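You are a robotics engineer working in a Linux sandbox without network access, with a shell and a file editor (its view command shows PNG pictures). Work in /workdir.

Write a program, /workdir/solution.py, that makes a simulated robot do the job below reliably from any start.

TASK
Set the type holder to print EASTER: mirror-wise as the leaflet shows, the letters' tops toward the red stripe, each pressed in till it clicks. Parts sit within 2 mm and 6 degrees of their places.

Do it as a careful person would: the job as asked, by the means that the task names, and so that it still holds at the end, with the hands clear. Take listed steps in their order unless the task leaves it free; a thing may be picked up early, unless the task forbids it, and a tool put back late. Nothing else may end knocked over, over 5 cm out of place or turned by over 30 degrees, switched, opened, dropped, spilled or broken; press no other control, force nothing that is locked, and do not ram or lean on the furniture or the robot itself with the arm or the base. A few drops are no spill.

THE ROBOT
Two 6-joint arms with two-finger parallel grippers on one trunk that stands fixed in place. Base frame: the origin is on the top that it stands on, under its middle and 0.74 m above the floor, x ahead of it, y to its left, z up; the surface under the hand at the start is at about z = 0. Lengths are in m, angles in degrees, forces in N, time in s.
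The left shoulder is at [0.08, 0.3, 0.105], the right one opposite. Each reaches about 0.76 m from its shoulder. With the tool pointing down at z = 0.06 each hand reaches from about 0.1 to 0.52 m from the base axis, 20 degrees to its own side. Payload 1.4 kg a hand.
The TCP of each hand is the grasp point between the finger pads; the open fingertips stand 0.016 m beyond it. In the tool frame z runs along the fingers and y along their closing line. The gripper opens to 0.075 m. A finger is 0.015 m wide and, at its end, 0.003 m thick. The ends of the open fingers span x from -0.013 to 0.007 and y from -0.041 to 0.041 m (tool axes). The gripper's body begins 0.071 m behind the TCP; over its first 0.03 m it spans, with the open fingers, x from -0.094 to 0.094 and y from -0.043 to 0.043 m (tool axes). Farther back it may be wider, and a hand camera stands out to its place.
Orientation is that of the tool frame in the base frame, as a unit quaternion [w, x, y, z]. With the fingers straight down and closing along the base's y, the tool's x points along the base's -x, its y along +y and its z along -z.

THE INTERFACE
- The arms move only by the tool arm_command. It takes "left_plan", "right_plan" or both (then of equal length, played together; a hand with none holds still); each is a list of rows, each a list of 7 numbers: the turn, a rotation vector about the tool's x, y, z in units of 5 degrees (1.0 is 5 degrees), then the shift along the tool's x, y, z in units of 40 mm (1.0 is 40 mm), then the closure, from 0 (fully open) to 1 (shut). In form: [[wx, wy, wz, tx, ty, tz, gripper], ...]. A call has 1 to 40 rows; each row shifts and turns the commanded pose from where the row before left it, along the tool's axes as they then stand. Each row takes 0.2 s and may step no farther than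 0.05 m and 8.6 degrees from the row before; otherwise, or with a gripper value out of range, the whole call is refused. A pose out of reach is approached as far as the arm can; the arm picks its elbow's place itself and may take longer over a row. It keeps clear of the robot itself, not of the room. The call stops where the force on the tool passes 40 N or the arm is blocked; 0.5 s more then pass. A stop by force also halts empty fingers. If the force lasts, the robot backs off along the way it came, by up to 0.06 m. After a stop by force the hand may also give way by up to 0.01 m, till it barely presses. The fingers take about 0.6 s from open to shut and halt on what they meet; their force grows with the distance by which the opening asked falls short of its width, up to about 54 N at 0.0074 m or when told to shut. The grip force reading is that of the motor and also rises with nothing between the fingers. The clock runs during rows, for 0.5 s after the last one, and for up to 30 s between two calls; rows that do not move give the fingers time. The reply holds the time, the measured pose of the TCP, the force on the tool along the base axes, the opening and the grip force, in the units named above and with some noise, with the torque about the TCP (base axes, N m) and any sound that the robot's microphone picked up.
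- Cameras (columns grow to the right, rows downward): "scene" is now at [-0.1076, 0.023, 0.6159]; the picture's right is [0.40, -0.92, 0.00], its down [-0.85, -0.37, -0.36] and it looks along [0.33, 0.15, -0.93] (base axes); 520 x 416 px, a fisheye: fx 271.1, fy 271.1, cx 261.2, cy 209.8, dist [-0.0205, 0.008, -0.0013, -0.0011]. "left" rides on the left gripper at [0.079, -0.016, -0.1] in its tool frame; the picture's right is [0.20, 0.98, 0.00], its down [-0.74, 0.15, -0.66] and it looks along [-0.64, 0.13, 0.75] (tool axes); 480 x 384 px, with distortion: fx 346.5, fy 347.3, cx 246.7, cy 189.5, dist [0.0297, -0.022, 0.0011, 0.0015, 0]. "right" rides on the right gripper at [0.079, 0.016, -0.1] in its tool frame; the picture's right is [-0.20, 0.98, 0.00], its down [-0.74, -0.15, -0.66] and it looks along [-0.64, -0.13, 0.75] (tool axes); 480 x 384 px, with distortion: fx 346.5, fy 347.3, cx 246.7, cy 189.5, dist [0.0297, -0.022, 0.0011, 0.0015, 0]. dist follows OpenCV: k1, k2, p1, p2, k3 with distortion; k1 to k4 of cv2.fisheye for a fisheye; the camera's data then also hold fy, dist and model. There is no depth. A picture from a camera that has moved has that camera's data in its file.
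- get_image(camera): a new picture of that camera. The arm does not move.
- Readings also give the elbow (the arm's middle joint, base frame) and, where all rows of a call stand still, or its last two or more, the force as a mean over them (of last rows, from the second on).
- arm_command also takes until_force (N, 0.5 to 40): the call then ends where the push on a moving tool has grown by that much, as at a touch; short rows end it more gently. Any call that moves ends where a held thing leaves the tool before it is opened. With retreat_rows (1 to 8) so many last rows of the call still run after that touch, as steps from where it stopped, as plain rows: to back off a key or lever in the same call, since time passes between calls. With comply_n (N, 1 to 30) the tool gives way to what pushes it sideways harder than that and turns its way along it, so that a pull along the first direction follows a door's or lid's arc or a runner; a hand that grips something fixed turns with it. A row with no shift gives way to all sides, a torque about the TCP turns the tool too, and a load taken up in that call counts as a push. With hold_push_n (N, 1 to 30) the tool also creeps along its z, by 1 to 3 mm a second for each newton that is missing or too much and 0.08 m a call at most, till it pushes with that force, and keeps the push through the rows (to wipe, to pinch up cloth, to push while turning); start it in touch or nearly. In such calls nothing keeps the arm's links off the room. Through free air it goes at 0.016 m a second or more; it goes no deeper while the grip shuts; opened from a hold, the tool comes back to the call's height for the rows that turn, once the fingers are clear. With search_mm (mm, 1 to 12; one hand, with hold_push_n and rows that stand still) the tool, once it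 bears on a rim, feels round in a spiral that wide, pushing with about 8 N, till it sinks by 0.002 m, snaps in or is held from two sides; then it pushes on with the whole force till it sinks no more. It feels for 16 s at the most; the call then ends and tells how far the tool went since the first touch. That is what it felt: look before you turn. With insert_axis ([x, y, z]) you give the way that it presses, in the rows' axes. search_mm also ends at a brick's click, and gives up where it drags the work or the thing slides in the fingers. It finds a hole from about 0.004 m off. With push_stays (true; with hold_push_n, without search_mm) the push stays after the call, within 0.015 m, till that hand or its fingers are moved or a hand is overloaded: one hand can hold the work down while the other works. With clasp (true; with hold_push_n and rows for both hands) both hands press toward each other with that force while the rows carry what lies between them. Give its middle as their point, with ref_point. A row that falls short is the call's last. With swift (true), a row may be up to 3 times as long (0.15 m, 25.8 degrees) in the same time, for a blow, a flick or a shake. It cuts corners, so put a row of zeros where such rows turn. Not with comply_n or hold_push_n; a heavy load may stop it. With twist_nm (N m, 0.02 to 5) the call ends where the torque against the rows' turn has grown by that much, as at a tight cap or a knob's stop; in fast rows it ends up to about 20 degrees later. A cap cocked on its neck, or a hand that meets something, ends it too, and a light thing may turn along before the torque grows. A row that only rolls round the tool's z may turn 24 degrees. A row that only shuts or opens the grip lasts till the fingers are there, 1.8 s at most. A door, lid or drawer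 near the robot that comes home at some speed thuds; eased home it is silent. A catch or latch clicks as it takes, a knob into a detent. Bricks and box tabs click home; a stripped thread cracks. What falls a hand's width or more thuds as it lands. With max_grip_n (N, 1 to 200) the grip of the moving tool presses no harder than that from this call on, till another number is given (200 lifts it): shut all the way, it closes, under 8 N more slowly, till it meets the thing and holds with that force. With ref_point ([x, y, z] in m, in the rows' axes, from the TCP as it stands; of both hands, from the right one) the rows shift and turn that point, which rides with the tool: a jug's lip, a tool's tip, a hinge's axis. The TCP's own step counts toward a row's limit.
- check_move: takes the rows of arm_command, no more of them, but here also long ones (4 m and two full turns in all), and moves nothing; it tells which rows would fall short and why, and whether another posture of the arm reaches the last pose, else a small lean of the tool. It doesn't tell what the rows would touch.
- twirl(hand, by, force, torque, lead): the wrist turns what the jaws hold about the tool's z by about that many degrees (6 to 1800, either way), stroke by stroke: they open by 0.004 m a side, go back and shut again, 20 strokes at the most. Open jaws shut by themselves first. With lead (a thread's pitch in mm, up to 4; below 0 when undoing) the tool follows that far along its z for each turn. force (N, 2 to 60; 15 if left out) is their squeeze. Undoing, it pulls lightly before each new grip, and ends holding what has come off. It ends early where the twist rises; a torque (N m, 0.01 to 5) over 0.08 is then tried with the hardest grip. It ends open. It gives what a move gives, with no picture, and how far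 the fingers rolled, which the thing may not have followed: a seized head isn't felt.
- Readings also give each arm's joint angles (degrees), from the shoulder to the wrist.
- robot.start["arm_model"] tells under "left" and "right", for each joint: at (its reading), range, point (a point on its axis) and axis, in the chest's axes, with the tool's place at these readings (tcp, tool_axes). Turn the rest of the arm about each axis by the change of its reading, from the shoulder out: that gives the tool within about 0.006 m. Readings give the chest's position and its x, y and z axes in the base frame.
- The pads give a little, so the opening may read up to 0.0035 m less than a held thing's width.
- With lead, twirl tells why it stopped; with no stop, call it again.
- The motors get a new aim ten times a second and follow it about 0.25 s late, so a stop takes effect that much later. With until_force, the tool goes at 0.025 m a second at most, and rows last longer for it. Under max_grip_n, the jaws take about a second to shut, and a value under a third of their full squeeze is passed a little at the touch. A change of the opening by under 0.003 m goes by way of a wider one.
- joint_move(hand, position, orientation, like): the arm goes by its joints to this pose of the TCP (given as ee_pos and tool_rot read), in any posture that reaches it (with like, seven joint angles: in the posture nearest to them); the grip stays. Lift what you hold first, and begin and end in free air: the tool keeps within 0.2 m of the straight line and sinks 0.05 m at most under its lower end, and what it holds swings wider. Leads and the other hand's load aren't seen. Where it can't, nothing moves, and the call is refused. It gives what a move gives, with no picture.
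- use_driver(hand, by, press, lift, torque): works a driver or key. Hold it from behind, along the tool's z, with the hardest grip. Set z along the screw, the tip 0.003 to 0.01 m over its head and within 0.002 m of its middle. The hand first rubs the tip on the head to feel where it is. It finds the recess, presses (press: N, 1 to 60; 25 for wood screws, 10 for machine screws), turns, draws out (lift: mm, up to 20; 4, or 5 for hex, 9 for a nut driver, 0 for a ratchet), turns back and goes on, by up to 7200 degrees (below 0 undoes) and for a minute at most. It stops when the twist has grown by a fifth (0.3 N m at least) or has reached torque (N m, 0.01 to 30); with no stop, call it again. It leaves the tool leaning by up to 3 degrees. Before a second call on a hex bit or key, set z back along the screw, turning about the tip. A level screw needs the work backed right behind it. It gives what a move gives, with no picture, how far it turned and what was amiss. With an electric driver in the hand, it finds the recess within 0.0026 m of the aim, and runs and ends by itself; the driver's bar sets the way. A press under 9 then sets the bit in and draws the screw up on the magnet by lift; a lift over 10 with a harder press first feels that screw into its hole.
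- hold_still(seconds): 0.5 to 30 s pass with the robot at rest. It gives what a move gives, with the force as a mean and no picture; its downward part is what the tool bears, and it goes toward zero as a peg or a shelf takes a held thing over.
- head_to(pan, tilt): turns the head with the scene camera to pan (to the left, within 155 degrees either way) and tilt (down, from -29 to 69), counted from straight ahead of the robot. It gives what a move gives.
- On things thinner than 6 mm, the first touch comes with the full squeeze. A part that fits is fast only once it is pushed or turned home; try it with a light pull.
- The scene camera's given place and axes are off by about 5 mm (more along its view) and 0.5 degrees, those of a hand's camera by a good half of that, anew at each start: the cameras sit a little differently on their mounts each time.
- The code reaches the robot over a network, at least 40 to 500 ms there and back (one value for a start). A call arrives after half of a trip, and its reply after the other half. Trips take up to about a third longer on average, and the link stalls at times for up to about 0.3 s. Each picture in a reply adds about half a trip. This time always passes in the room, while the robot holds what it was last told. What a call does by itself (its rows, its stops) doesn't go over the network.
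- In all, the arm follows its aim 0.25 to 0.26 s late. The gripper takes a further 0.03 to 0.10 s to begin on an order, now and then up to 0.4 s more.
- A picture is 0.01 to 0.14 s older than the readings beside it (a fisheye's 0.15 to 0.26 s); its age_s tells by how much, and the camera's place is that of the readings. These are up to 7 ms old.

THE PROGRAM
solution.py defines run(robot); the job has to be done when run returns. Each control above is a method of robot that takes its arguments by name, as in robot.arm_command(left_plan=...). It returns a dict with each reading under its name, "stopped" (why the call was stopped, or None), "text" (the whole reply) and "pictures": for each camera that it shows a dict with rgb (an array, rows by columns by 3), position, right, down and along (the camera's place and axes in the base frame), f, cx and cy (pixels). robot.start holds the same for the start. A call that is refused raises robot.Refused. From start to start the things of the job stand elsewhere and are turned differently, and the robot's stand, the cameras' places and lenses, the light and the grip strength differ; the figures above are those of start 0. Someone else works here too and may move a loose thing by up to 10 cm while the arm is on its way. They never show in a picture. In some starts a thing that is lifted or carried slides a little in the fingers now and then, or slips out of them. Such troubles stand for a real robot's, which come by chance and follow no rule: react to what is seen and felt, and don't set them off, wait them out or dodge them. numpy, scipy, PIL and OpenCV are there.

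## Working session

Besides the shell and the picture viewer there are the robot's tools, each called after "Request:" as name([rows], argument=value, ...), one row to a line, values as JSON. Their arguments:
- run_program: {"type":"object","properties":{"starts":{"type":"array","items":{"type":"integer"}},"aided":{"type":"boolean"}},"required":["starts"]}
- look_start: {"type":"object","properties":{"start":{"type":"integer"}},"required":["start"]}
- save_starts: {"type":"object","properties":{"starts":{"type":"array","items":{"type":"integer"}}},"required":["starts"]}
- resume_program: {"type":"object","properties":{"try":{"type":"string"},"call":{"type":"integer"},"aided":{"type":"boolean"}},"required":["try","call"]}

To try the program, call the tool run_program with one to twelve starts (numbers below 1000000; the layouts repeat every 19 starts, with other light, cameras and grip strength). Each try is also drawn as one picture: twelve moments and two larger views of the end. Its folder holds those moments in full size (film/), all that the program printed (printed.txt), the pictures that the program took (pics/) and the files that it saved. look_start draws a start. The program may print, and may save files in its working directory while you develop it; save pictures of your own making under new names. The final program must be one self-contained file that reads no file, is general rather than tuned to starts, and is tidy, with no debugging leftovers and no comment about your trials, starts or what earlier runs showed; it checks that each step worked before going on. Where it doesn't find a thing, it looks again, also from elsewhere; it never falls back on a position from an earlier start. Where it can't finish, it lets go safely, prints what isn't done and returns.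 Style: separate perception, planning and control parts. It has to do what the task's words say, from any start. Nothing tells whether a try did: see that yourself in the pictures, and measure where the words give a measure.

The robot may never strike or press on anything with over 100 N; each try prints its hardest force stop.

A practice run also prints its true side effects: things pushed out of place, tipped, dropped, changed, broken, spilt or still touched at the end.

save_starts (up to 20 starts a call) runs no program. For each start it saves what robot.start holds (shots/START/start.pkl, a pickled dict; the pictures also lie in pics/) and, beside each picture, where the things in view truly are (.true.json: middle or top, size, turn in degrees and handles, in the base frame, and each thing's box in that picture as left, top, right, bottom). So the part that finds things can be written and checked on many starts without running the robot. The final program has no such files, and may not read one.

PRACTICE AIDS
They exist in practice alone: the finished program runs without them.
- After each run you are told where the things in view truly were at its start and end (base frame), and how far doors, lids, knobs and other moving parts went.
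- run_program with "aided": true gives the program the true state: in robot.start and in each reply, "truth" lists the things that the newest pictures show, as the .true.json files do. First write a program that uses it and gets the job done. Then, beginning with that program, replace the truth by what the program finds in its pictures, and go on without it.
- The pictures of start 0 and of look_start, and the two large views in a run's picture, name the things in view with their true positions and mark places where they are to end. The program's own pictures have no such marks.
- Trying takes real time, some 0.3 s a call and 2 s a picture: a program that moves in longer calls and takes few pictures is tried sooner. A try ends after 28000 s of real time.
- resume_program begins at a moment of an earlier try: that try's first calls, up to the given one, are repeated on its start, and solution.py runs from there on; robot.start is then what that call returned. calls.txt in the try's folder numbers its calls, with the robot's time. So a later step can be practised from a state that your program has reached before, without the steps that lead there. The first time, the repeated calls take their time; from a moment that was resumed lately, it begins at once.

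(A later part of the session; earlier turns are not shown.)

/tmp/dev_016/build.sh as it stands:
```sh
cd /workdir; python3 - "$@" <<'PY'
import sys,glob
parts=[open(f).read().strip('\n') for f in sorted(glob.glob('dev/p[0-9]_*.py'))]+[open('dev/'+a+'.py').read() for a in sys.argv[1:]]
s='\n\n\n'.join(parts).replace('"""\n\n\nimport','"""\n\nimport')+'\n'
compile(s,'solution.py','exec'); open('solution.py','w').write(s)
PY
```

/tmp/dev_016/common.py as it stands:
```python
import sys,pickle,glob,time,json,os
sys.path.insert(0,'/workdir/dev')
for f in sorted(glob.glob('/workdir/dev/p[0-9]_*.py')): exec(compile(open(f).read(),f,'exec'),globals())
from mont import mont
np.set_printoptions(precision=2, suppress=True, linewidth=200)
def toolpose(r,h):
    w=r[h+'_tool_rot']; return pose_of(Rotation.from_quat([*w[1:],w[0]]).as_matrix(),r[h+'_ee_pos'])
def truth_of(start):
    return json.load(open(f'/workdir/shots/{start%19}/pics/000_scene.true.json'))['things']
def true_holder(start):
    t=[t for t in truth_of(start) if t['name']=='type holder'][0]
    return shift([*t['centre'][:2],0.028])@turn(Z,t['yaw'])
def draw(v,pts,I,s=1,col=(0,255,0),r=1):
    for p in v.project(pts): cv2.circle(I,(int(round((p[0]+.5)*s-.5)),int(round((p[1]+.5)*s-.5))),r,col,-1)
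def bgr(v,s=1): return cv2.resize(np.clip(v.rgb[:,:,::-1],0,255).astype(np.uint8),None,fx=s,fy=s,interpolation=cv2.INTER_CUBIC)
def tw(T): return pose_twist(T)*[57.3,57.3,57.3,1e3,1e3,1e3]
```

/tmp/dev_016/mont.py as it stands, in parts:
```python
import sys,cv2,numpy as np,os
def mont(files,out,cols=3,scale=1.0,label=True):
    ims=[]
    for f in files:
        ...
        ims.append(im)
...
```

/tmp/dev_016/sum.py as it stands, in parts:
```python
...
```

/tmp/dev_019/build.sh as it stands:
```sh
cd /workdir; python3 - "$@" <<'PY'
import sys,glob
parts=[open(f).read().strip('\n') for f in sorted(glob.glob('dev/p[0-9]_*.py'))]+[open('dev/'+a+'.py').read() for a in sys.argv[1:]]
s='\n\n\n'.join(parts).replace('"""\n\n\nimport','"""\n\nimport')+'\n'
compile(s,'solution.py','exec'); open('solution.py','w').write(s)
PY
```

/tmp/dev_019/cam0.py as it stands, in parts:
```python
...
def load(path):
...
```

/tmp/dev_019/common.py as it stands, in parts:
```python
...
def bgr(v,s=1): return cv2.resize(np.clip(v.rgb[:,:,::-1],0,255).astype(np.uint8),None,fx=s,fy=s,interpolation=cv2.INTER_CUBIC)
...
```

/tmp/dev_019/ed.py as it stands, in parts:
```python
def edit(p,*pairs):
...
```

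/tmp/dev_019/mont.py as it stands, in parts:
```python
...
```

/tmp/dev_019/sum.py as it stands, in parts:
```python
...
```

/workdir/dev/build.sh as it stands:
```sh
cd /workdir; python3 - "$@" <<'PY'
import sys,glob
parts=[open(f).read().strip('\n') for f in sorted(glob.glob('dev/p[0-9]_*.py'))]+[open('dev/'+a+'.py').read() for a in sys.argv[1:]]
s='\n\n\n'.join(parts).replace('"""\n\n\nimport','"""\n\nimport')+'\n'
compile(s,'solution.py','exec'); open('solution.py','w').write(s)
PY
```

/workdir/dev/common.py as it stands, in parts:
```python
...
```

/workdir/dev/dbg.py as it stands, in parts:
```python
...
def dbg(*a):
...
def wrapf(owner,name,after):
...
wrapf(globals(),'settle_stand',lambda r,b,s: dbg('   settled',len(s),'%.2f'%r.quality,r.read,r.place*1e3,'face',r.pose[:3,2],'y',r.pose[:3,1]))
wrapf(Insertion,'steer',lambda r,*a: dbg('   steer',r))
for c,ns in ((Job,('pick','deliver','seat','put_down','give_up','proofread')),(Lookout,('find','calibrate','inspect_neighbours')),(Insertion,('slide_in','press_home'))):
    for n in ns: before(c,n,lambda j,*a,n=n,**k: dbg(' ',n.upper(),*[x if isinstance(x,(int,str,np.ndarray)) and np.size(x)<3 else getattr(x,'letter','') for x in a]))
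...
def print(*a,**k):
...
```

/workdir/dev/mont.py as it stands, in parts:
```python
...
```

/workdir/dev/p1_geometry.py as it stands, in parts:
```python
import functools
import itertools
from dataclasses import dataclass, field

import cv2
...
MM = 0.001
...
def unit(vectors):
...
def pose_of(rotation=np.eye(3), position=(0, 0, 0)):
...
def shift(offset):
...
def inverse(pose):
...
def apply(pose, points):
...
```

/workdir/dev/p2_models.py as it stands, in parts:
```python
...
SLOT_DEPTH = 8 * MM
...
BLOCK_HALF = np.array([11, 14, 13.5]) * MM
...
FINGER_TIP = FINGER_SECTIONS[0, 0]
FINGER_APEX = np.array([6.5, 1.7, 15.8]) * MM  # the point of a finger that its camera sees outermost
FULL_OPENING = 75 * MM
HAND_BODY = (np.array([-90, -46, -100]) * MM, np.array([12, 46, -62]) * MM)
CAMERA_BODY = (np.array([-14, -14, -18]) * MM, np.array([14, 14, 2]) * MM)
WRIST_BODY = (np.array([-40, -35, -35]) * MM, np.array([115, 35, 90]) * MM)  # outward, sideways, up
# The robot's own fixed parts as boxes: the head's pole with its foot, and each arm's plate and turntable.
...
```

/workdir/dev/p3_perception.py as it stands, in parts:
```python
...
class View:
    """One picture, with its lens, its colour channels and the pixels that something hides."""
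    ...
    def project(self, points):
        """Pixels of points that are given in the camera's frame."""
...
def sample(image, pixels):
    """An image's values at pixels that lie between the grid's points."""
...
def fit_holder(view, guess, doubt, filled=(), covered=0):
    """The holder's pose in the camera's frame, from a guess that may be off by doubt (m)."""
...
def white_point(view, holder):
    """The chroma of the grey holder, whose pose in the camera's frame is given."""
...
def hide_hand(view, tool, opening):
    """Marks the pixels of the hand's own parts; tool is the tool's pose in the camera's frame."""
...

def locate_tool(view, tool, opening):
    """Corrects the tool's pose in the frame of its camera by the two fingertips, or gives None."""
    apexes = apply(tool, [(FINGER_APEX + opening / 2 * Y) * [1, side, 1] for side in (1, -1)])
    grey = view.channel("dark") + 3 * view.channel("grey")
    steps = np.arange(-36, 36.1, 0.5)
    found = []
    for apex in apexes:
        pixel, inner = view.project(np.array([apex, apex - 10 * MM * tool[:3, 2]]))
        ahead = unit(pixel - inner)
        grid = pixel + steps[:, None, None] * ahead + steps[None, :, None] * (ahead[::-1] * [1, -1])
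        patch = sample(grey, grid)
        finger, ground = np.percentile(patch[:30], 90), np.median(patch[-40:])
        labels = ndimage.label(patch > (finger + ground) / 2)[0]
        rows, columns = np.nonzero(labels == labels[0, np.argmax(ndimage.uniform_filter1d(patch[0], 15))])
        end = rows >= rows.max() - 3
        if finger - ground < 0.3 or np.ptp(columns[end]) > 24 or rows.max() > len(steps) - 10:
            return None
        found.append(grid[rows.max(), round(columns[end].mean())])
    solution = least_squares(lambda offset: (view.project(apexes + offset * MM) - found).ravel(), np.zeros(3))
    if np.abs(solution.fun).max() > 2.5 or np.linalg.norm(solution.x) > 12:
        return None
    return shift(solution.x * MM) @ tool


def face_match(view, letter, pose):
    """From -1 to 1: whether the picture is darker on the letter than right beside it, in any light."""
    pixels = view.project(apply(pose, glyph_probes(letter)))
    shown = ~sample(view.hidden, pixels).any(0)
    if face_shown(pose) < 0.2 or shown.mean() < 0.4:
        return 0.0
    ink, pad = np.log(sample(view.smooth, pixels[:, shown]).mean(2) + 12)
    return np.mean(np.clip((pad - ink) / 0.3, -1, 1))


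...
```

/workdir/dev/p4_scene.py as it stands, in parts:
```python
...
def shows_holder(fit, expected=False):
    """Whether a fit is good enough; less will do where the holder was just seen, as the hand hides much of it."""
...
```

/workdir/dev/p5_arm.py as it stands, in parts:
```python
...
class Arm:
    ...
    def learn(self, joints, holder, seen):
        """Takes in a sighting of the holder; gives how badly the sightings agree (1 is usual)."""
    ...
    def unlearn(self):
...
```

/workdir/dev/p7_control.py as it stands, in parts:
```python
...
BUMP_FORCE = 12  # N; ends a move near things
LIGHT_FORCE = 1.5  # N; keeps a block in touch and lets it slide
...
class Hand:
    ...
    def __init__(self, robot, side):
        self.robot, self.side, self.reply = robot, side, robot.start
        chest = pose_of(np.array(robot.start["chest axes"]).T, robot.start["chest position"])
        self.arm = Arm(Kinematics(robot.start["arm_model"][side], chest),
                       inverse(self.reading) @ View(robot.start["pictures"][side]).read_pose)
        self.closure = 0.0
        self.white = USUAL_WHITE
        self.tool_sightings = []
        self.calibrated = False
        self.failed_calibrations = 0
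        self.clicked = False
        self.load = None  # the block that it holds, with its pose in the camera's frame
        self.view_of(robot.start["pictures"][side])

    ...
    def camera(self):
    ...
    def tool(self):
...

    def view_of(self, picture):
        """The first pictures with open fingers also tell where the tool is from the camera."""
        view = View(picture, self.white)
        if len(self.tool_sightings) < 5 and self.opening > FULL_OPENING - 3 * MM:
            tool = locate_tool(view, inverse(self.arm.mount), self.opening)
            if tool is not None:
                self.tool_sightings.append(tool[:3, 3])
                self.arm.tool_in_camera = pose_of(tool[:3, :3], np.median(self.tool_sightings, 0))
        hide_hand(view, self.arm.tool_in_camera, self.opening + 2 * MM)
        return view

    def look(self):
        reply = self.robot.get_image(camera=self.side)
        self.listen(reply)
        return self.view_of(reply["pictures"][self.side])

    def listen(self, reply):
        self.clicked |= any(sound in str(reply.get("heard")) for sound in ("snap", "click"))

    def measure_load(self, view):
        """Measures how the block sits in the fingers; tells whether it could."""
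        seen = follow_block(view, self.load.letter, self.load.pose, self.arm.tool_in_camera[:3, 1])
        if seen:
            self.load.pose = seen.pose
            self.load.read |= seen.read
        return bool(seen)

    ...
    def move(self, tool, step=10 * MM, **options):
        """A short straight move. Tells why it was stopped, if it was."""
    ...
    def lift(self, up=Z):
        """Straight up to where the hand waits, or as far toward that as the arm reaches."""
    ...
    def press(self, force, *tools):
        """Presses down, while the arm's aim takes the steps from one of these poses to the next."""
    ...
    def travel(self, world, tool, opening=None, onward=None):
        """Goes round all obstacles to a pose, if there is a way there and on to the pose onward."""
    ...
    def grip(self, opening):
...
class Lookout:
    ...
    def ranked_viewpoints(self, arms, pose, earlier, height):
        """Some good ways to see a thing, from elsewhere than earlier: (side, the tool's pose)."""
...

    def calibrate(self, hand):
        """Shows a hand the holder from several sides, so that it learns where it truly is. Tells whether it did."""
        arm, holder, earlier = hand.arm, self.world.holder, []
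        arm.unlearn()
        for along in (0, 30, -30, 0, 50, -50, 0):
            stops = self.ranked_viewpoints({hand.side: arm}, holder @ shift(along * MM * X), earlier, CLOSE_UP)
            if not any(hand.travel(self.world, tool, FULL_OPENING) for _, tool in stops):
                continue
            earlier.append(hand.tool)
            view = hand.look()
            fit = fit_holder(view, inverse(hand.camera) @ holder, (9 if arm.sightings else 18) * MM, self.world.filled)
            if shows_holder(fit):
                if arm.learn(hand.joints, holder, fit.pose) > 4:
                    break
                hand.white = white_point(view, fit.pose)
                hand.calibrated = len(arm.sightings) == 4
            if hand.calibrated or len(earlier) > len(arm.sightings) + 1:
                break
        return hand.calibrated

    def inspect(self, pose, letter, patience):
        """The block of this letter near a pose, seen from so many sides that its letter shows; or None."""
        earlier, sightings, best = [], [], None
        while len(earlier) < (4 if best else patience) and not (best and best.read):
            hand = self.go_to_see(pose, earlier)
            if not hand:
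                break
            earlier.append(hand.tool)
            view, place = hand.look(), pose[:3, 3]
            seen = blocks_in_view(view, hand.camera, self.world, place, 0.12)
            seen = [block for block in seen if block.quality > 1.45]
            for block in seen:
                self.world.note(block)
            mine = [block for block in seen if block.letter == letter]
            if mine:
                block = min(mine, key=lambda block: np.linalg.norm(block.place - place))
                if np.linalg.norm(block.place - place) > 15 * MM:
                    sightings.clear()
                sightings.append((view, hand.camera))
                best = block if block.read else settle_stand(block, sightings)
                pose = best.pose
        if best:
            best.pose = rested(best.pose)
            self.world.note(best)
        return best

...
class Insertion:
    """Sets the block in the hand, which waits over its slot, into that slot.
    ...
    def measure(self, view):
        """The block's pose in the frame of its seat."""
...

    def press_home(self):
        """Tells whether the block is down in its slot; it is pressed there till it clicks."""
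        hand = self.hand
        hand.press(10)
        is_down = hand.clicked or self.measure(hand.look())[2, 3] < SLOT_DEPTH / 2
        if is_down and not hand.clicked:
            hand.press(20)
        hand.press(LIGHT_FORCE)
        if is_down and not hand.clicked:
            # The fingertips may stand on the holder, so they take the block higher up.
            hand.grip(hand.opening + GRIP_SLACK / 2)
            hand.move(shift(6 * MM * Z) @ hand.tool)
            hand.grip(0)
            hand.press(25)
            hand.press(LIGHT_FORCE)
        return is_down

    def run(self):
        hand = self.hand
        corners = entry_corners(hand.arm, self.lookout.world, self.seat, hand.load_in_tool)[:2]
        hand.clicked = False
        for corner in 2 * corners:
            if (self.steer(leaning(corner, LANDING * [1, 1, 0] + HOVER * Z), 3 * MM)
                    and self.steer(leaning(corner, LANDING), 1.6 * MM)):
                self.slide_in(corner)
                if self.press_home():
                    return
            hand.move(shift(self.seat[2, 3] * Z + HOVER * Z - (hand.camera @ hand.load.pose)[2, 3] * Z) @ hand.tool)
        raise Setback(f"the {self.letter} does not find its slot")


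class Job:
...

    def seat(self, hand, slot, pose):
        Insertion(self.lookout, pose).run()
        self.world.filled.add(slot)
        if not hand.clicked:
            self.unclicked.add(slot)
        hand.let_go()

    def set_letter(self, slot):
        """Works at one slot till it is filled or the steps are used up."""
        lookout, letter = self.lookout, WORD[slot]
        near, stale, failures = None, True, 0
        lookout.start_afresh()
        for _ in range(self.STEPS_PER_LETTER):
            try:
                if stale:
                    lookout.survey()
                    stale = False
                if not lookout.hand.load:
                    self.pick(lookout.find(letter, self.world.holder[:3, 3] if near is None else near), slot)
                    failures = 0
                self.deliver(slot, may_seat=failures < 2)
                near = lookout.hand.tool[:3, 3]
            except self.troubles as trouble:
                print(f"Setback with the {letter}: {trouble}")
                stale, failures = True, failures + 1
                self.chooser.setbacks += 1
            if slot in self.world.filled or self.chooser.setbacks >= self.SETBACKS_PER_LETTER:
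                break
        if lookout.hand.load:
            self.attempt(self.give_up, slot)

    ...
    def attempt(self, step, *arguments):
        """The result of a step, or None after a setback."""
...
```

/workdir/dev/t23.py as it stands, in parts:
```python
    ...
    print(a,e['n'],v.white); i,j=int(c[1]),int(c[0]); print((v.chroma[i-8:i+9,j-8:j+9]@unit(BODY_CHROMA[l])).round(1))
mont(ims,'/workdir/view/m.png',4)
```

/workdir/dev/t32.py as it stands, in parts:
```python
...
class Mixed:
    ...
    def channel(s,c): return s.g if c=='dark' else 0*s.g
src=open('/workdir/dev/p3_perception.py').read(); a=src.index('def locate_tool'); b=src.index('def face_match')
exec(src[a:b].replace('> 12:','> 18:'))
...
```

```bash
cd /workdir/dev; cat > t34.py <<'EOF'
from common import *
items=pickle.load(open('tips.pkl','rb'))
def find_fingertip(view, tool, apex):
    grey = view.channel("dark") + 3 * view.channel("grey")
    steps = np.arange(-36, 36.1, 0.5)
    pixel, inner = view.project(np.array([apex, apex - 10 * MM * tool[:3, 2]]))
    ahead = unit(pixel - inner)
    grid = pixel + steps[:, None, None] * ahead + steps[None, :, None] * (ahead[::-1] * [1, -1])
    patch = sample(grey, grid)
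    finger, ground = np.percentile(patch[:30], 90), np.median(patch[-40:])
    labels = ndimage.label(patch > (finger + ground) / 2)[0]
    rows, columns = np.nonzero(labels == labels[0, np.argmax(ndimage.uniform_filter1d(patch[0], 15))])
    end = rows >= rows.max() - 3
    if finger - ground < 0.3 or np.ptp(columns[end]) > 24 or rows.max() > len(steps) - 10:
        return np.full(2,np.nan)
    return grid[rows.max(), round(columns[end].mean())]-pixel
out=[]
for run,side,mount,pics in items:
    if len(pics)<6: continue
    T=inverse(mount); R=[]
    for n,p,o,w in pics:
        v=View({**p,'rgb':cv2.imdecode(p['rgb'],1)},w)
        R.append([find_fingertip(v,T,a) for a in apply(T,[(FINGER_APEX+o/2*Y)*[1,s,1] for s in (1,-1)])])
    R=np.array(R); out.append((run,side,R))
    def cons(r):
        near=np.linalg.norm(r[:,None]-r,axis=2)<2
        b=near[np.argmax(near.sum(1))]
        return b.sum(), (r[b].mean(0) if b.any() else np.full(2,np.nan)), b
    s=''
    for k in (0,1):
        c,m,b=cons(R[:,k]); c6,m6,_=cons(R[:6,k])
        s+=' | '+''.join('#' if x else ('.' if np.isnan(r[0]) else 'x') for x,r in zip(b,R[:,k])).ljust(10)+' (%5.1f %5.1f) n6=%d d=%.1f'%(*m,c6,np.linalg.norm(m6-m))
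    print(run[4:].ljust(9),side[0],s)
pickle.dump(out,open('tips2.pkl','wb'))
EOF
python3 t34.py
```

```text
start103  r  | #x##.##### (  0.4 -10.4) n6=4 d=0.2 | #x#x.##### (  2.5  -9.0) n6=3 d=0.2
start103  l  | ###x#####  (  7.5   6.1) n6=5 d=0.2 | ###xx##..  ( 13.4   6.6) n6=4 d=0.1
start104  r  | ##x...x### ( 10.0   3.1) n6=2 d=0.7 | ##x####x.# ( 12.0   3.2) n6=5 d=0.1
start105  r  | #####.x### (  2.9   8.1) n6=5 d=0.0 | ####.#.x.# (  6.1   7.9) n6=5 d=0.0
start105  l  | #####x.x## (  0.5   2.0) n6=5 d=0.2 | ##x##..### (  1.2   1.4) n6=4 d=0.1
start108  r  | #x###xx#x# ( -1.3  -0.5) n6=4 d=0.1 | ####..xx#x (  7.4  -2.2) n6=4 d=0.1
start110  r  | ###..##.#. ( -5.3  -0.2) n6=4 d=0.2 | ####x##.#x (  1.4  -1.3) n6=5 d=0.1
start110  l  | ##x#..     ( -9.2  -2.7) n6=3 d=0.0 | ##.x.#     ( -3.3  -3.3) n6=3 d=0.0
start112  r  | xx#.###x.# ( -0.0   7.6) n6=3 d=0.3 | ##.#.x#.## (  6.1   7.4) n6=3 d=0.7
start112  l  | ##.x#####. ( -3.7   7.4) n6=4 d=0.3 | #.#xx.##.. (  8.1   9.4) n6=2 d=0.3
start124  r  | #.###..### ( 14.6   3.1) n6=4 d=0.3 | ###.x#.##. (  7.7   4.3) n6=4 d=0.2
start124  l  | #####.#    (  3.8  -5.1) n6=5 d=0.2 | ##x.#.#    (  2.3  -5.0) n6=3 d=0.3
start95   r  | #.###...#x ( -8.3   5.6) n6=4 d=0.2 | ###x###..# (  6.0   4.2) n6=5 d=0.2
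start95   l  | ##..##.#   ( -0.9   3.2) n6=4 d=0.2 | #.#.x##x   ( -0.1   3.1) n6=3 d=0.1
start96   r  | #x..xx###x (-11.9   8.6) n6=1 d=0.2 | ##xx.x#.#x ( -3.1   6.6) n6=2 d=0.5
start96   l  | #.#.x##    (-10.4   5.1) n6=3 d=0.2 | ##.#.##    ( -3.4   5.6) n6=4 d=0.1
start97   r  | #x###.###. ( -0.0   6.8) n6=4 d=0.1 | ###...#### ( 11.8   4.3) n6=3 d=0.2
start97   l  | ###.###    (  3.2   0.8) n6=5 d=0.1 | #.x#..#    (  8.6   1.5) n6=2 d=0.0
start98   r  | #####.#### (  3.9   6.3) n6=5 d=0.2 | ###xx##### (  2.9   6.5) n6=4 d=0.4
start98   l  | ####.#     ( -6.2   2.0) n6=5 d=0.0 | ##...#     ( -1.2   4.4) n6=3 d=0.0
start99   r  | #x##.##### ( -5.4  -0.0) n6=4 d=0.8 | ##.x.x.xx# (  0.0  -0.5) n6=2 d=0.3
start99   l  | #.##x#x#   ( -9.1   8.1) n6=4 d=0.1 | ##x#.#.#   ( -1.0   9.7) n6=4 d=0.1
start114  r  | #.###.#x## (  2.4   2.1) n6=4 d=0.2 | ####.##### (  0.7   2.3) n6=5 d=0.3
start114  l  | ###x#.x##  ( -8.7  -0.7) n6=4 d=0.2 | #.#.#.##x  ( -2.8   0.3) n6=3 d=0.4
start118  r  | #x##.#..#. ( -0.7  -5.5) n6=4 d=0.2 | #.xx.x#### ( -7.2  -1.3) n6=1 d=0.4
start118  l  | #.#######  ( 20.2  -2.6) n6=5 d=0.0 | ##....#..  ( 19.1  -3.3) n6=2 d=0.3
start121  r  | ####x##### ( -2.5  14.1) n6=5 d=0.3 | #.#x#.#### (  7.9  12.1) n6=3 d=0.4
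start121  l  | ###x####   (  0.9  -0.1) n6=4 d=0.3 | #.#.x##.   ( -3.6  -1.8) n6=3 d=0.1
start123  r  | #.x....#.# ( -8.5   9.3) n6=1 d=0.2 | #######xx# (  7.1   6.7) n6=6 d=0.0
start125  r  | xx#..x#### ( -8.2  -3.7) n6=1 d=40.8 | .#x#.#.#.# ( -6.2  -3.1) n6=3 d=0.5
start126  r  | #.#.x#x### (  6.1   1.2) n6=3 d=0.5 | #####.x### (  5.3   2.4) n6=5 d=0.3
start126  l  | ###x####.# (  4.4   6.8) n6=5 d=0.1 | ####xx###. (  0.8   4.5) n6=4 d=0.2
start127  r  | #####.#### (  0.6   3.2) n6=5 d=0.4 | ########## (  9.0   2.2) n6=6 d=0.1
start129  r  | #x#..###.# (  3.1   1.2) n6=3 d=0.2 | #.##x##x.# (  2.6   2.9) n6=4 d=0.3
start130  r  | ##x.#x#### ( -4.8  -0.0) n6=3 d=0.6 | #x######## (  1.8  -1.1) n6=5 d=0.2
start131  r  | x.#####.## (  4.9   2.4) n6=4 d=0.1 | ####.#xxx. (  9.7   2.1) n6=5 d=0.0
start131  l  | ##.#..#.   (  1.9   1.7) n6=3 d=0.4 | #.##x.#x   (  5.6   2.1) n6=3 d=0.1
start143  r  | #.###.x### (  0.9   4.3) n6=4 d=0.2 | #.##x#..## (  4.6   3.4) n6=4 d=0.2
start143  l  | #####.#    ( -5.2  -5.1) n6=5 d=0.1 | ##x.#.#    ( -2.6  -4.4) n6=3 d=0.2
start150  r  | x.##.##x#. ( -9.4   4.5) n6=3 d=0.3 | ##.#.xxx#. ( -1.9   3.7) n6=3 d=0.2
start150  l  | ##.#.#     ( -5.5   0.3) n6=4 d=0.0 | ##x.#.     ( -6.9  -1.6) n6=3 d=0.0
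start115  r  | #xxxx##### (  4.3   7.8) n6=2 d=0.4 | ####.#...# (  2.7   8.2) n6=5 d=0.1
start115  l  | #.x#.##    ( -5.2   5.4) n6=3 d=0.1 | ###.xx.    (  1.8   6.0) n6=3 d=0.0
start116  r  | #####x##.# ( -1.7  -2.8) n6=5 d=0.3 | #.##.##### (  5.9  -3.0) n6=4 d=0.2
start116  l  | #.#..####  (-12.7   1.8) n6=3 d=0.1 | ##..x##..  ( -4.1   3.3) n6=3 d=0.1
start117  r  | #####.#### (  3.9   5.7) n6=5 d=0.1 | #.#.x#x### (  1.8   7.3) n6=3 d=0.3
start117  l  | #####.#x   (-10.2   9.4) n6=5 d=0.1 | #.#x##.#   ( -2.1  12.5) n6=4 d=0.1
start119  r  | #x.x.####. (-12.5   1.8) n6=2 d=0.3 | ##.#..###. ( -2.4   0.3) n6=3 d=0.5
start119  l  | ####x##    ( -9.3  -4.3) n6=5 d=0.1 | #.#xx..    ( -0.7  -4.9) n6=2 d=0.0
start122  r  | #.######.# (  2.9   2.2) n6=5 d=0.2 | ###x.###xx (  6.9   1.1) n6=4 d=0.2
start122  l  | #.######   (  2.7  -1.7) n6=5 d=0.2 | ###.##..   ( -6.3  -3.6) n6=5 d=0.0
start128  r  | x####x#### ( -0.6   7.9) n6=4 d=0.1 | ####.##### ( 10.3   5.0) n6=5 d=0.0
start142  r  | ###x..x#.# ( -9.0  -1.3) n6=3 d=0.3 | #.###.#x.# (  0.2  -2.8) n6=4 d=0.1
start142  l  | #####.     ( -1.3  -0.6) n6=5 d=0.0 | #.#.##     (  0.2  -1.7) n6=4 d=0.0
start144  r  | .###x##..# ( -5.6   3.1) n6=4 d=0.1 | .###.x#..# ( -2.6   3.5) n6=3 d=0.2
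start146  r  | ####..x### (  3.9  -1.7) n6=4 d=0.1 | ####.x.##. (  0.6  -1.0) n6=4 d=0.0
start148  r  | ###..##.#x (  4.7   0.7) n6=4 d=0.2 | ####x.#.#. (  5.1   1.2) n6=4 d=0.2
start148  l  | ##.#.#     ( -2.9   5.0) n6=4 d=0.0 | ##.x.#     (  2.4   6.0) n6=3 d=0.0
start149  r  | ##x.xx#### ( -8.0   1.1) n6=2 d=0.9 | #x######## ( -1.0   0.5) n6=5 d=0.1
start169  r  | x######x## ( -6.6   1.4) n6=5 d=0.3 | #x.x.xx... (  0.1   1.1) n6=1 d=0.0
start169  l  | #.x#x##### (-11.1   3.1) n6=3 d=0.3 | ##..#.#..# (  2.0   4.8) n6=3 d=0.3
```

```bash
cd /workdir/dev; cp -r /workdir/dev /tmp/dev_021 2>/dev/null; cat > e50.py <<'EOF'
from ed import edit
edit('p1_geometry.py',("import itertools\n","import itertools\nimport re\n"))
edit('p2_models.py',
("""FINGER_APEX = np.array([6.5, 1.7, 15.8]) * MM  # the point of a finger that its camera sees outermost
FULL_OPENING = 75 * MM
""","""FULL_OPENING = 75 * MM
# The points of the open fingers that their camera sees outermost.
FINGER_APEXES = np.array([[6.5, 39.2, 15.8], [6.5, -39.2, 15.8]]) * MM
"""))
edit('p3_perception.py',
(("def locate_tool","def face_match"),'''def find_fingertip(view, tool, apex):
    """The pixel of an open finger's apex, or NaN if it does not stand out; tool is in the camera's frame."""
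    steps = np.arange(-36, 36.1, 0.5)
    pixel, inner = view.project(apply(tool, [apex, apex - 10 * MM * Z]))
    ahead = unit(pixel - inner)
    grid = pixel + steps[:, None, None] * ahead + steps[None, :, None] * (ahead[::-1] * [1, -1])
    patch = sample(view.channel("dark") + 3 * view.channel("grey"), grid)
    finger, ground = np.percentile(patch[:30], 90), np.median(patch[-40:])
    labels = ndimage.label(patch > (finger + ground) / 2)[0]
    rows, columns = np.nonzero(labels == labels[0, np.argmax(ndimage.uniform_filter1d(patch[0], 15))])
    end = rows >= rows.max() - 3
    if finger - ground < 0.3 or np.ptp(columns[end]) > 24 or rows.max() > len(steps) - 10:
        return np.full(2, np.nan)
    return grid[rows.max(), round(columns[end].mean())]


def locate_tool(view, tool, sightings):
    """Corrects the tool's pose in its camera's frame, if sightings (picture, finger, pixel) agree; else None."""
    found = []
    for pixels in np.swapaxes(sightings, 0, 1):
        agreeing = max(np.linalg.norm(pixels[:, None] - pixels, axis=2) < 2, key=np.sum)
        if agreeing.sum() < 2:
            return None
        found.append(pixels[agreeing].mean(0))
    apexes = apply(tool, FINGER_APEXES)
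    solution = least_squares(lambda offset: (view.project(apexes + offset * MM) - found).ravel(), np.zeros(3))
    if np.abs(solution.fun).max() > 2.5 or np.linalg.norm(solution.x) > 18:
        return None
    return shift(solution.x * MM) @ tool


'''))
edit('p7_control.py',
("        self.tool_sightings = []\n","        self.fingertip_sightings = []\n        self.knows_fingertips = False\n"),
(("    def view_of(self, picture):","    def look(self):"),'''    def view_of(self, picture):
        """The first pictures with open fingers also tell where the tool is from the camera."""
        view, sightings = View(picture, self.white), self.fingertip_sightings
        if self.opening > FULL_OPENING - MM and (len(sightings) < 8 or not self.knows_fingertips):
            nominal = inverse(self.arm.mount)
            sightings.append([find_fingertip(view, nominal, apex) for apex in FINGER_APEXES])
            tool = locate_tool(view, nominal, sightings)
            if tool is not None:
                self.arm.tool_in_camera, self.knows_fingertips = tool, True
        hide_hand(view, self.arm.tool_in_camera, self.opening + 2 * MM)
        return view

'''),
(("    def listen(self, reply):","    def measure_load"),'''    def listen(self, reply):
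        """A slot's latch snaps as it takes a block and pops as it lets it go."""
        for sound in re.findall("snap|click|pop", str(reply.get("heard"))):
            self.clicked = sound != "pop"

'''),
(("    def calibrate(self, hand):","    def inspect(self"),'''    def calibrate(self, hand):
        """Shows a parked hand the bare table, then the holder from several sides. Tells whether it learnt enough."""
        arm, holder, earlier = hand.arm, self.world.holder, []
        arm.unlearn()
        hand.look()
        for along in (0, 30, -30, 0, 50, -50, 0):
            stops = self.ranked_viewpoints({hand.side: arm}, holder @ shift(along * MM * X), earlier, CLOSE_UP)
            if not any(hand.travel(self.world, tool, FULL_OPENING) for _, tool in stops):
                continue
            earlier.append(hand.tool)
            view = hand.look()
            fit = fit_holder(view, inverse(hand.camera) @ holder, (9 if arm.sightings else 18) * MM, self.world.filled)
            if shows_holder(fit):
                if arm.learn(hand.joints, holder, fit.pose) > 4:
                    return False
                hand.white = white_point(view, fit.pose)
            if (len(arm.sightings) >= 4 and hand.knows_fingertips) or len(earlier) > len(arm.sightings) + 1:
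                break
        hand.calibrated = len(arm.sightings) >= 4
        return hand.calibrated

'''),
(("    def press_home(self):","    def run(self):\n        hand = self.hand\n        corners"),'''    def press_home(self):
        """Tells whether the block is down in its slot; it is pressed there till it clicks."""
        hand = self.hand
        hand.press(10)
        is_down = hand.clicked or self.measure(hand.look())[2, 3] < SLOT_DEPTH / 2
        if is_down and not hand.clicked:
            hand.press(18)
        hand.press(LIGHT_FORCE)
        return is_down

    def push_on_top(self, force):
        """Presses the block, which the hand has let go of, with the tips of the shut fingers."""
        hand = self.hand
        hand.grip(0)
        tips = apply(self.seat, (BLOCK_HALF[2] + 9 * MM) * Z)
        hand.move(pose_of(hand.tool[:3, :3], tips) @ shift(-FINGER_TIP * Z), until_force=BUMP_FORCE)
        hand.press(force)
        hand.press(LIGHT_FORCE)
        hand.lift()

'''),
(("    def seat(self, hand, slot, pose):","    def set_letter"),'''    def seat(self, hand, slot, pose):
        insertion = Insertion(self.lookout, pose)
        insertion.run()
        self.world.filled.add(slot)
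        self.attempt(hand.let_go)
        for force in (15, 25):
            if not hand.clicked:
                self.attempt(insertion.push_on_top, force)
        if not hand.clicked:
            self.unclicked.add(slot)

'''))
edit('dbg.py',("(Insertion,('slide_in','press_home'))","(Insertion,('slide_in','press_home','push_on_top'))"),
("wrapf(Insertion,'steer'","wrapf(globals(),'locate_tool',lambda r,v,T,s: dbg('   tips',len(s),np.ravel(s[-1]),None if r is None else (inverse(T)@r)[:3,3]*1e3))\nwrapf(Insertion,'steer'"))
EOF
python3 e50.py; grep -n "FINGER_APEX\b" p*.py; awk 'length>120' p[0-9]_*.py
cat > t35.py <<'EOF'
from common import *
items=pickle.load(open('tips.pkl','rb'))
print('openings',np.percentile([p[2] for i in items for p in i[3]],[0,1,50,99,100])*1e3)
for run,side,mount,pics in items:
    if len(pics)<6: continue
    T=inverse(mount); S=[]; R=[]
    for n,p,o,w in pics:
        v=View({**p,'rgb':cv2.imdecode(p['rgb'],1)},w)
        S.append([find_fingertip(v,T,a) for a in FINGER_APEXES]); r=locate_tool(v,T,S); R.append(np.full(3,np.nan) if r is None else (mount@r)[:3,3]*1e3)
    R=np.array(R); ok=~np.isnan(R[:,0])
    print(run[4:].ljust(9),side[0],''.join('#' if x else '.' for x in ok).ljust(10),R[-1],'maxdev %.1f'%(np.nanmax(np.linalg.norm(R-R[-1],axis=1)) if ok[-1] else -1))
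EOF
python3 t35.py
```

```text
openings [74.4  74.7  75.   75.33 75.4 ]
start103  r ..######## [1.99 1.01 3.64] maxdev 0.1
start103  l .########  [-3.06  4.81  1.63] maxdev 0.2
start104  r .######### [-2.86  3.85  1.06] maxdev 0.3
start105  r .######### [-3.82  1.05 -0.29] maxdev 0.4
start105  l .######### [-0.61  0.42 -0.14] maxdev 0.2
start108  r ..######## [-3.46  0.68  6.13] maxdev 0.3
start110  r .######### [-2.3  -1.2   4.54] maxdev 0.4
start110  l .#####     [-1.71 -2.2   4.28] maxdev 0.1
start112  r ....###### [-4.86  0.25  1.89] maxdev 0.4
start112  l ..######## [-7.02  2.28  5.05] maxdev 0.3
start124  r ..######## [ 0.1   4.3  -4.05] maxdev 0.4
start124  l .######    [2.4  0.74 0.03] maxdev 0.3
start95   r ..######## [-7.08 -1.78  7.67] maxdev 0.3
start95   l ..######   [-1.24  0.05 -0.37] maxdev 0.1
start96   r ......#### [-4.72 -3.98  2.93] maxdev 0.2
start96   l ..#####    [-5.03 -1.81  3.28] maxdev 0.2
start97   r ..######## [-6.84  1.13  6.03] maxdev 0.2
start97   l ...####    [-1.61  2.63  2.47] maxdev 0.1
start98   r .######### [-2.02  0.96 -1.82] maxdev 0.2
start98   l .....#     [-3.26 -0.82  2.69] maxdev 0.0
start99   r ..######## [-1.54 -1.34  2.93] maxdev 0.2
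start99   l ..######   [-6.15 -0.93  2.6 ] maxdev 0.2
start114  r ..######## [-0.25  0.56 -1.35] maxdev 0.2
start114  l ..#######  [-2.86 -1.85  3.89] maxdev 0.1
start118  r ......#### [ 3.81 -0.72 -3.28] maxdev 0.2
start118  l ..#######  [ 3.22  7.13 -0.59] maxdev 0.1
start121  r ..######## [-8.14 -0.46  2.8 ] maxdev 0.2
start121  l ..######   [ 1.72 -0.85 -2.24] maxdev 0.4
start123  r .......### [-8.53 -1.97  7.64] maxdev 0.1
start125  r ......#### [ 1.26 -2.52  1.4 ] maxdev 0.4
start126  r ..######## [-0.8   2.08 -0.69] maxdev 0.3
start126  l .######### [ 0.15  0.99 -3.87] maxdev 0.5
start127  r .######### [-4.43  1.12  4.47] maxdev 0.5
start129  r ..######## [-0.67  0.98 -0.76] maxdev 0.3
start130  r ..######## [-2.09 -1.    3.98] maxdev 0.2
start131  r ...####### [-3.37  2.33  2.84] maxdev 0.2
start131  l ..######   [-1.47  1.77  1.45] maxdev 0.7
start143  r ..######## [-2.78  0.56  1.32] maxdev 0.3
start143  l .######    [-0.1  -1.57  3.1 ] maxdev 0.3
start150  r ...####### [-3.44 -2.93  3.2 ] maxdev 0.2
start150  l .#####     [ 0.16 -2.46 -0.54] maxdev 0.3
start115  r .....##### [-2.    0.96 -2.89] maxdev 0.2
start115  l ...####    [-4.24  0.04  2.39] maxdev 0.1
start116  r ..######## [-2.3   0.46  5.54] maxdev 0.3
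start116  l ..#######  [-4.96 -2.48  4.94] maxdev 0.1
start117  r ..######## [-1.32  0.88 -2.81] maxdev 0.4
start117  l ..######   [-6.73 -1.15  1.97] maxdev 0.1
start119  r .....##### [-3.42 -3.81  5.67] maxdev 0.2
start119  l ..#####    [-2.35 -1.63  6.56] maxdev 0.1
start122  r ..######## [-2.51  1.53  2.11] maxdev 0.2
start122  l ..######   [ 3.79 -1.41 -4.44] maxdev 0.2
start128  r ..######## [-6.89  0.7   5.49] maxdev 0.3
start142  r ..######## [-2.31 -2.31  5.73] maxdev 0.2
start142  l ..####     [-0.18 -0.19  1.05] maxdev 0.1
start144  r ..######## [-1.48 -1.93  0.49] maxdev 0.2
start146  r .######### [ 1.32  1.12 -1.42] maxdev 0.9
start148  r ..######## [-0.96  1.77  0.19] maxdev 0.4
start148  l .#####     [-3.68  0.66  1.83] maxdev 0.2
start149  r ..######## [-2.44 -2.32  3.87] maxdev 0.3
start169  r .......... [nan nan nan] maxdev -1.0
start169  l ...####### [-6.67 -0.74  7.09] maxdev 0.4
```

```bash
cd /workdir/dev; cat > t33.py <<'EOF'
from common import *
items=pickle.load(open('tips.pkl','rb'))
rows=[]
for want in sys.argv[1:]:
    run,side,mount,pics=[i for i in items if i[0].endswith('start'+want[:-2]) and i[1][0]==want[-2]][0]
    row=[]; T=inverse(mount); a=FINGER_APEXES[int(want[-1])]
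    for n,p,o,w in pics[:10]:
        v=View({**p,'rgb':cv2.imdecode(p['rgb'],1)},w); I=bgr(v,3)
        f=find_fingertip(v,T,a)
        if not np.isnan(f[0]): cv2.circle(I,tuple(int(q*3+1) for q in f),2,(0,255,0),-1)
        c=v.project(apply(T,a)); x,y=int(c[0]*3),int(c[1]*3); row.append(I[y-110:y+110,x-90:x+90].copy())
        cv2.putText(row[-1],f'{want} {n}',(3,14),0,0.5,(0,0,255),1)
    rows.append(np.hstack(row))
cv2.imwrite('/workdir/view/m.png',np.vstack(rows))
EOF
python3 t33.py 169r1 123r0 96r0 118r1
```

```text
(no output)
```

View /workdir/view/m.png

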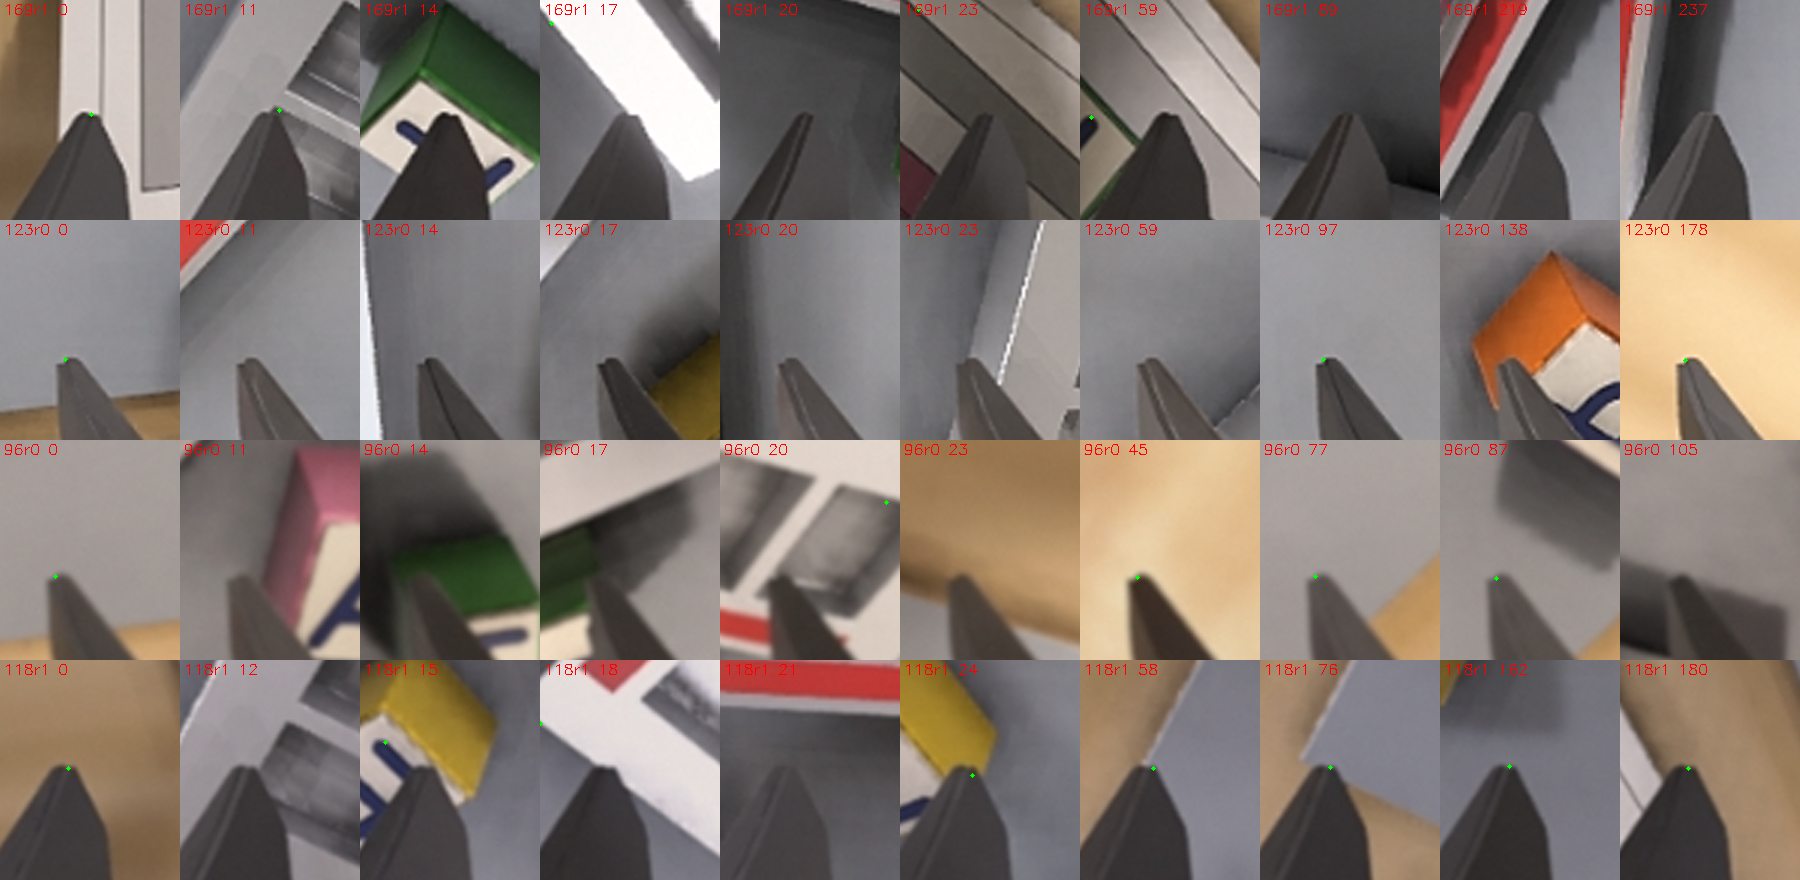

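```bash
cd /workdir/dev; for th in 0.3 0.2 0.12 0.06; do sed -i -E "s/if finger - ground < [0-9.]+ or/if finger - ground < $th or/" p3_perception.py; echo th $th; python3 t35.py > /tmp/o.txt; python3 - <<'EOF'
import re,collections
L=open('/tmp/o.txt').read().split('\n')[1:-1]
print(sorted(collections.Counter((l.split()[2]+'#').index('#') for l in L).items()), 'maxdev',sorted(float(l.split()[-1]) for l in L)[-4:])
EOF
done
```

```text
th 0.3
[(1, 14), (2, 33), (3, 5), (4, 1), (5, 3), (6, 3), (7, 1), (10, 1)] maxdev [0.5, 0.5, 0.7, 0.9]
th 0.2
[(1, 19), (2, 31), (3, 5), (4, 1), (5, 2), (6, 3)] maxdev [0.5, 0.7, 0.7, 0.9]
th 0.12
[(1, 23), (2, 28), (3, 4), (4, 1), (5, 2), (6, 3)] maxdev [0.5, 0.7, 0.7, 0.9]
th 0.06
[(1, 23), (2, 29), (3, 3), (4, 1), (5, 2), (6, 3)] maxdev [0.6, 0.7, 0.7, 0.9]
```

```bash
cd /workdir/dev; sed -i -E "s/if finger - ground < [0-9.]+ or/if finger - ground < 0.12 or/" p3_perception.py; cat > blind.py <<'EOF'
def locate_tool(*a): return None
EOF
cd ..; sh dev/build.sh dbg blind
```

```text
(no output)
```

Request:
run_program(starts=[123,95])

```text
start 123: the program ran to its end; ended at 549 s after 308 calls; force stops 0; side effects: none; picture: runs/025_start123/film.png
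truly, at the start (base frame, m): letter e block middle [0.233, -0.194, 0.02], turned 173.0 degrees; letter a block middle [0.205, -0.297, 0.017], turned 121.0 degrees; letter s block middle [0.435, -0.188, 0.02], turned 87.0 degrees; letter e block middle [0.431, 0.04, 0.02], turned -137.0 degrees; letter r block middle [0.28, -0.005, 0.02], turned -8.0 degrees; project board middle [0.34, -0.22, 0.003], turned -90.0 degrees; type holder middle [0.315, -0.22, 0.017], turned -90.0 degrees; letter p block middle [0.295, -0.37, 0.02], turned -90.0 degrees; letter y block middle [0.39, -0.435, 0.02], turned -90.0 degrees; letter stamp leaflet middle [0.575, -0.28, 0.133], turned -91.0 degrees
truly, at the end (base frame, m): letter e block middle [0.316, -0.288, 0.034], turned -90.0 degrees; letter a block middle [0.316, -0.261, 0.034], turned -90.0 degrees; letter s block middle [0.316, -0.234, 0.034], turned -89.0 degrees; letter t block middle [0.315, -0.207, 0.034], turned -90.0 degrees; letter e block middle [0.315, -0.18, 0.034], turned -89.0 degrees; letter r block middle [0.315, -0.153, 0.034], turned -90.0 degrees; egg-shaped soap middle [0.27, 0.44, 0.009], turned -170.0 degrees; letter p block middle [0.296, -0.37, 0.02], turned -90.0 degrees; letter y block middle [0.391, -0.435, 0.02], turned -90.0 degrees; type holder middle [0.316, -0.221, 0.017], turned -90.0 degrees; project board middle [0.341, -0.22, 0.003], turned -90.0 degrees; letter stamp leaflet middle [0.575, -0.28, 0.133], turned -91.0 degrees
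EASTER is set: each letter clicked in and was seen in its slot.

start 95: the program ran to its end; ended at 671 s after 383 calls; force stops 0; side effects: none; picture: runs/025_start95/film.png
truly, at the start (base frame, m): letter e block middle [0.199, 0.233, 0.02], turned -18.0 degrees; letter a block middle [0.19, 0.088, 0.02], turned -138.0 degrees; letter s block middle [0.185, -0.109, 0.02], turned -142.0 degrees; letter t block middle [0.376, -0.135, 0.02], turned 75.0 degrees; letter e block middle [0.084, 0.041, 0.014], turned -96.0 degrees; letter r block middle [0.29, 0.152, 0.02], turned -53.0 degrees; letter y block middle [0.34, -0.235, 0.02], turned -90.0 degrees; letter p block middle [0.245, -0.17, 0.02], turned -90.0 degrees; letter stamp leaflet middle [0.557, 0.078, 0.133], turned -93.0 degrees; glue bottle middle [0.63, -0.5, 0.088], turned -110.0 degrees; project board middle [0.29, -0.02, 0.003], turned -90.0 degrees; type holder middle [0.265, -0.02, 0.017], turned -90.0 degrees; masking tape middle [0.52, -0.58, 0.013], turned 110.0 degrees; egg-shaped soap middle [0.22, 0.64, 0.009], turned -170.0 degrees
truly, at the end (base frame, m): letter e block middle [0.275, 0.022, 0.042], turned -92.0 degrees; letter a block middle [0.266, -0.061, 0.034], turned -90.0 degrees; letter s block middle [0.265, -0.034, 0.034], turned -90.0 degrees; letter t block middle [0.263, -0.007, 0.037], turned -90.0 degrees; letter e block middle [0.266, -0.088, 0.034], turned -90.0 degrees; letter r block middle [0.265, 0.047, 0.034], turned -90.0 degrees; letter y block middle [0.34, -0.235, 0.02], turned -90.0 degrees; letter p block middle [0.245, -0.17, 0.02], turned -90.0 degrees; masking tape middle [0.52, -0.58, 0.013], turned 110.0 degrees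; type holder middle [0.265, -0.02, 0.017], turned -90.0 degrees
Setback: the holder is not where it was
Setback: the holder is not where it was
Not done: letter 4 (T), no click was heard.
Not done: letter 5 (E), no click was heard.
Not done: letter 1 (E), not seen in its slot.
Not done: letter 2 (A), not seen in its slot.
Not done: letter 3 (S), not seen in its slot.
Not done: letter 4 (T), not seen in its slot.
Not done: letter 5 (E), not seen in its slot.
Not done: letter 6 (R), not seen in its slot.
```

```bash
cd /workdir; python3 dev/sum.py 25; grep -n "PUSH_ON\|SEAT\|heard" runs/025_start123/dbg.txt | cut -c1-150; grep -n "PUSH_ON\|SEAT\|heard" runs/025_start95/dbg.txt | cut -c1-150; awk '/SEAT 3/{f=1} /SEAT 5/{f=0} f' runs/025_start95/dbg.txt | cut -c1-170 | head -190
```

```text
025_start123 picks 7 seats r1/4 r1/3 r1/3 r1/2 r1/3 r1/3 learn 0.84 0.48 0.85 ['67']
025_start95 picks 8 seats r1/2 r1/3 r1/2 r1/2 r1/5! l1/3 learn 1.11 0.43 0.86 ['51']
     2 x PRINT Setback: the holder is not where it was [525, 542]
     1 x PRINT Not done: letter 4 (T), no click was heard. [545]
     1 x PRINT Not done: letter 5 (E), no click was heard. [546]
     1 x PRINT Not done: letter 1 (E), not seen in its slot. [547]
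     1 x PRINT Not done: letter 2 (A), not seen in its slot. [548]
     1 x PRINT Not done: letter 3 (S), not seen in its slot. [549]
     1 x PRINT Not done: letter 4 (T), not seen in its slot. [550]
     1 x PRINT Not done: letter 5 (E), not seen in its slot. [551]
     1 x PRINT Not done: letter 6 (R), not seen in its slot. [552]
52:  SEAT  0 
88:  PUSH_ON_TOP 15
91:    #65 113s r 10 {'hold_push_n': 15} (316,-280,69 y92 p1) F [-0.5, 2.7, 14.4] gap 0.0  heard: snap
114:  SEAT  1 
149:  PUSH_ON_TOP 15
152:    #106 182s r 10 {'hold_push_n': 15} (316,-252,68 y92 p2) F [-0.7, 2.0, 14.0] gap 0.0  heard: snap
175:  SEAT  2 
205:    #140 243s r 17 {'hold_push_n': 1.5} (313,-226,53 y92 p2) F [-0.5, -2.1, 3.0] gap 26.9  heard: snap
231:  SEAT  3 
259:  PUSH_ON_TOP 15
262:    #179 311s r 10 {'hold_push_n': 15} (316,-197,68 y92 p1) F [-0.6, 2.0, 14.1] gap 0.0  heard: snap
345:  SEAT  4 
368:    #257 454s r 16 {'hold_push_n': 1.5} (311,-171,51 y92 p0) F [-1.5, -2.2, 0.3] gap 27.3  heard: snap
394:  SEAT  5 
426:  PUSH_ON_TOP 15
429:    #298 531s r 10 {'hold_push_n': 15} (312,-146,68 y91 p1) F [0.3, 0.9, 13.9] gap 0.0  heard: snap
55:  SEAT  0 
83:  PUSH_ON_TOP 15
86:    #64 118s r 10 {'hold_push_n': 15} (266,-87,68 y1 p-1) F [1.4, 0.0, 13.8] gap 0.0  heard: snap
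109:  SEAT  1 
144:  PUSH_ON_TOP 15
147:    #105 186s r 10 {'hold_push_n': 15} (268,-60,69 y90 p0) F [-1.2, 2.2, 14.0] gap 0.0  heard: snap
170:  SEAT  2 
205:  PUSH_ON_TOP 15
208:    #146 251s r 10 {'hold_push_n': 15} (268,-33,69 y90 p1) F [1.6, 2.4, 13.3] gap 0.0  heard: snap
262:  SEAT  3 
297:  PUSH_ON_TOP 15
300:    #213 354s r 10 {'hold_push_n': 15} (266,-6,66 y91 p0) F [0.3, 1.9, 10.8] gap 25.6  heard: snap
302:    #215 358s r 5  (266,-6,91 y91 p1) F [-2.0, -1.8, -1.8] gap 25.6  heard: pop
303:  PUSH_ON_TOP 25
306:    #218 364s r 10 {'hold_push_n': 25} (266,-6,65 y91 p0) F [0.5, 2.4, 18.9] gap 25.6  heard: snap
308:    #220 368s r 5  (269,-6,84 y91 p1) F [-0.5, -1.5, -0.4] gap 25.6  heard: pop
393:  SEAT  4 
436:  PUSH_ON_TOP 15
442:  PUSH_ON_TOP 25
471:  SEAT  5 
497:    #355 609s l 14 {'hold_push_n': 1.5} (269,53,48 y-90 p-16) F [-0.9, -1.2, 3.2] gap 27.0  heard: snap
545:PRINT Not done: letter 4 (T), no click was heard.
546:PRINT Not done: letter 5 (E), no click was heard.
```

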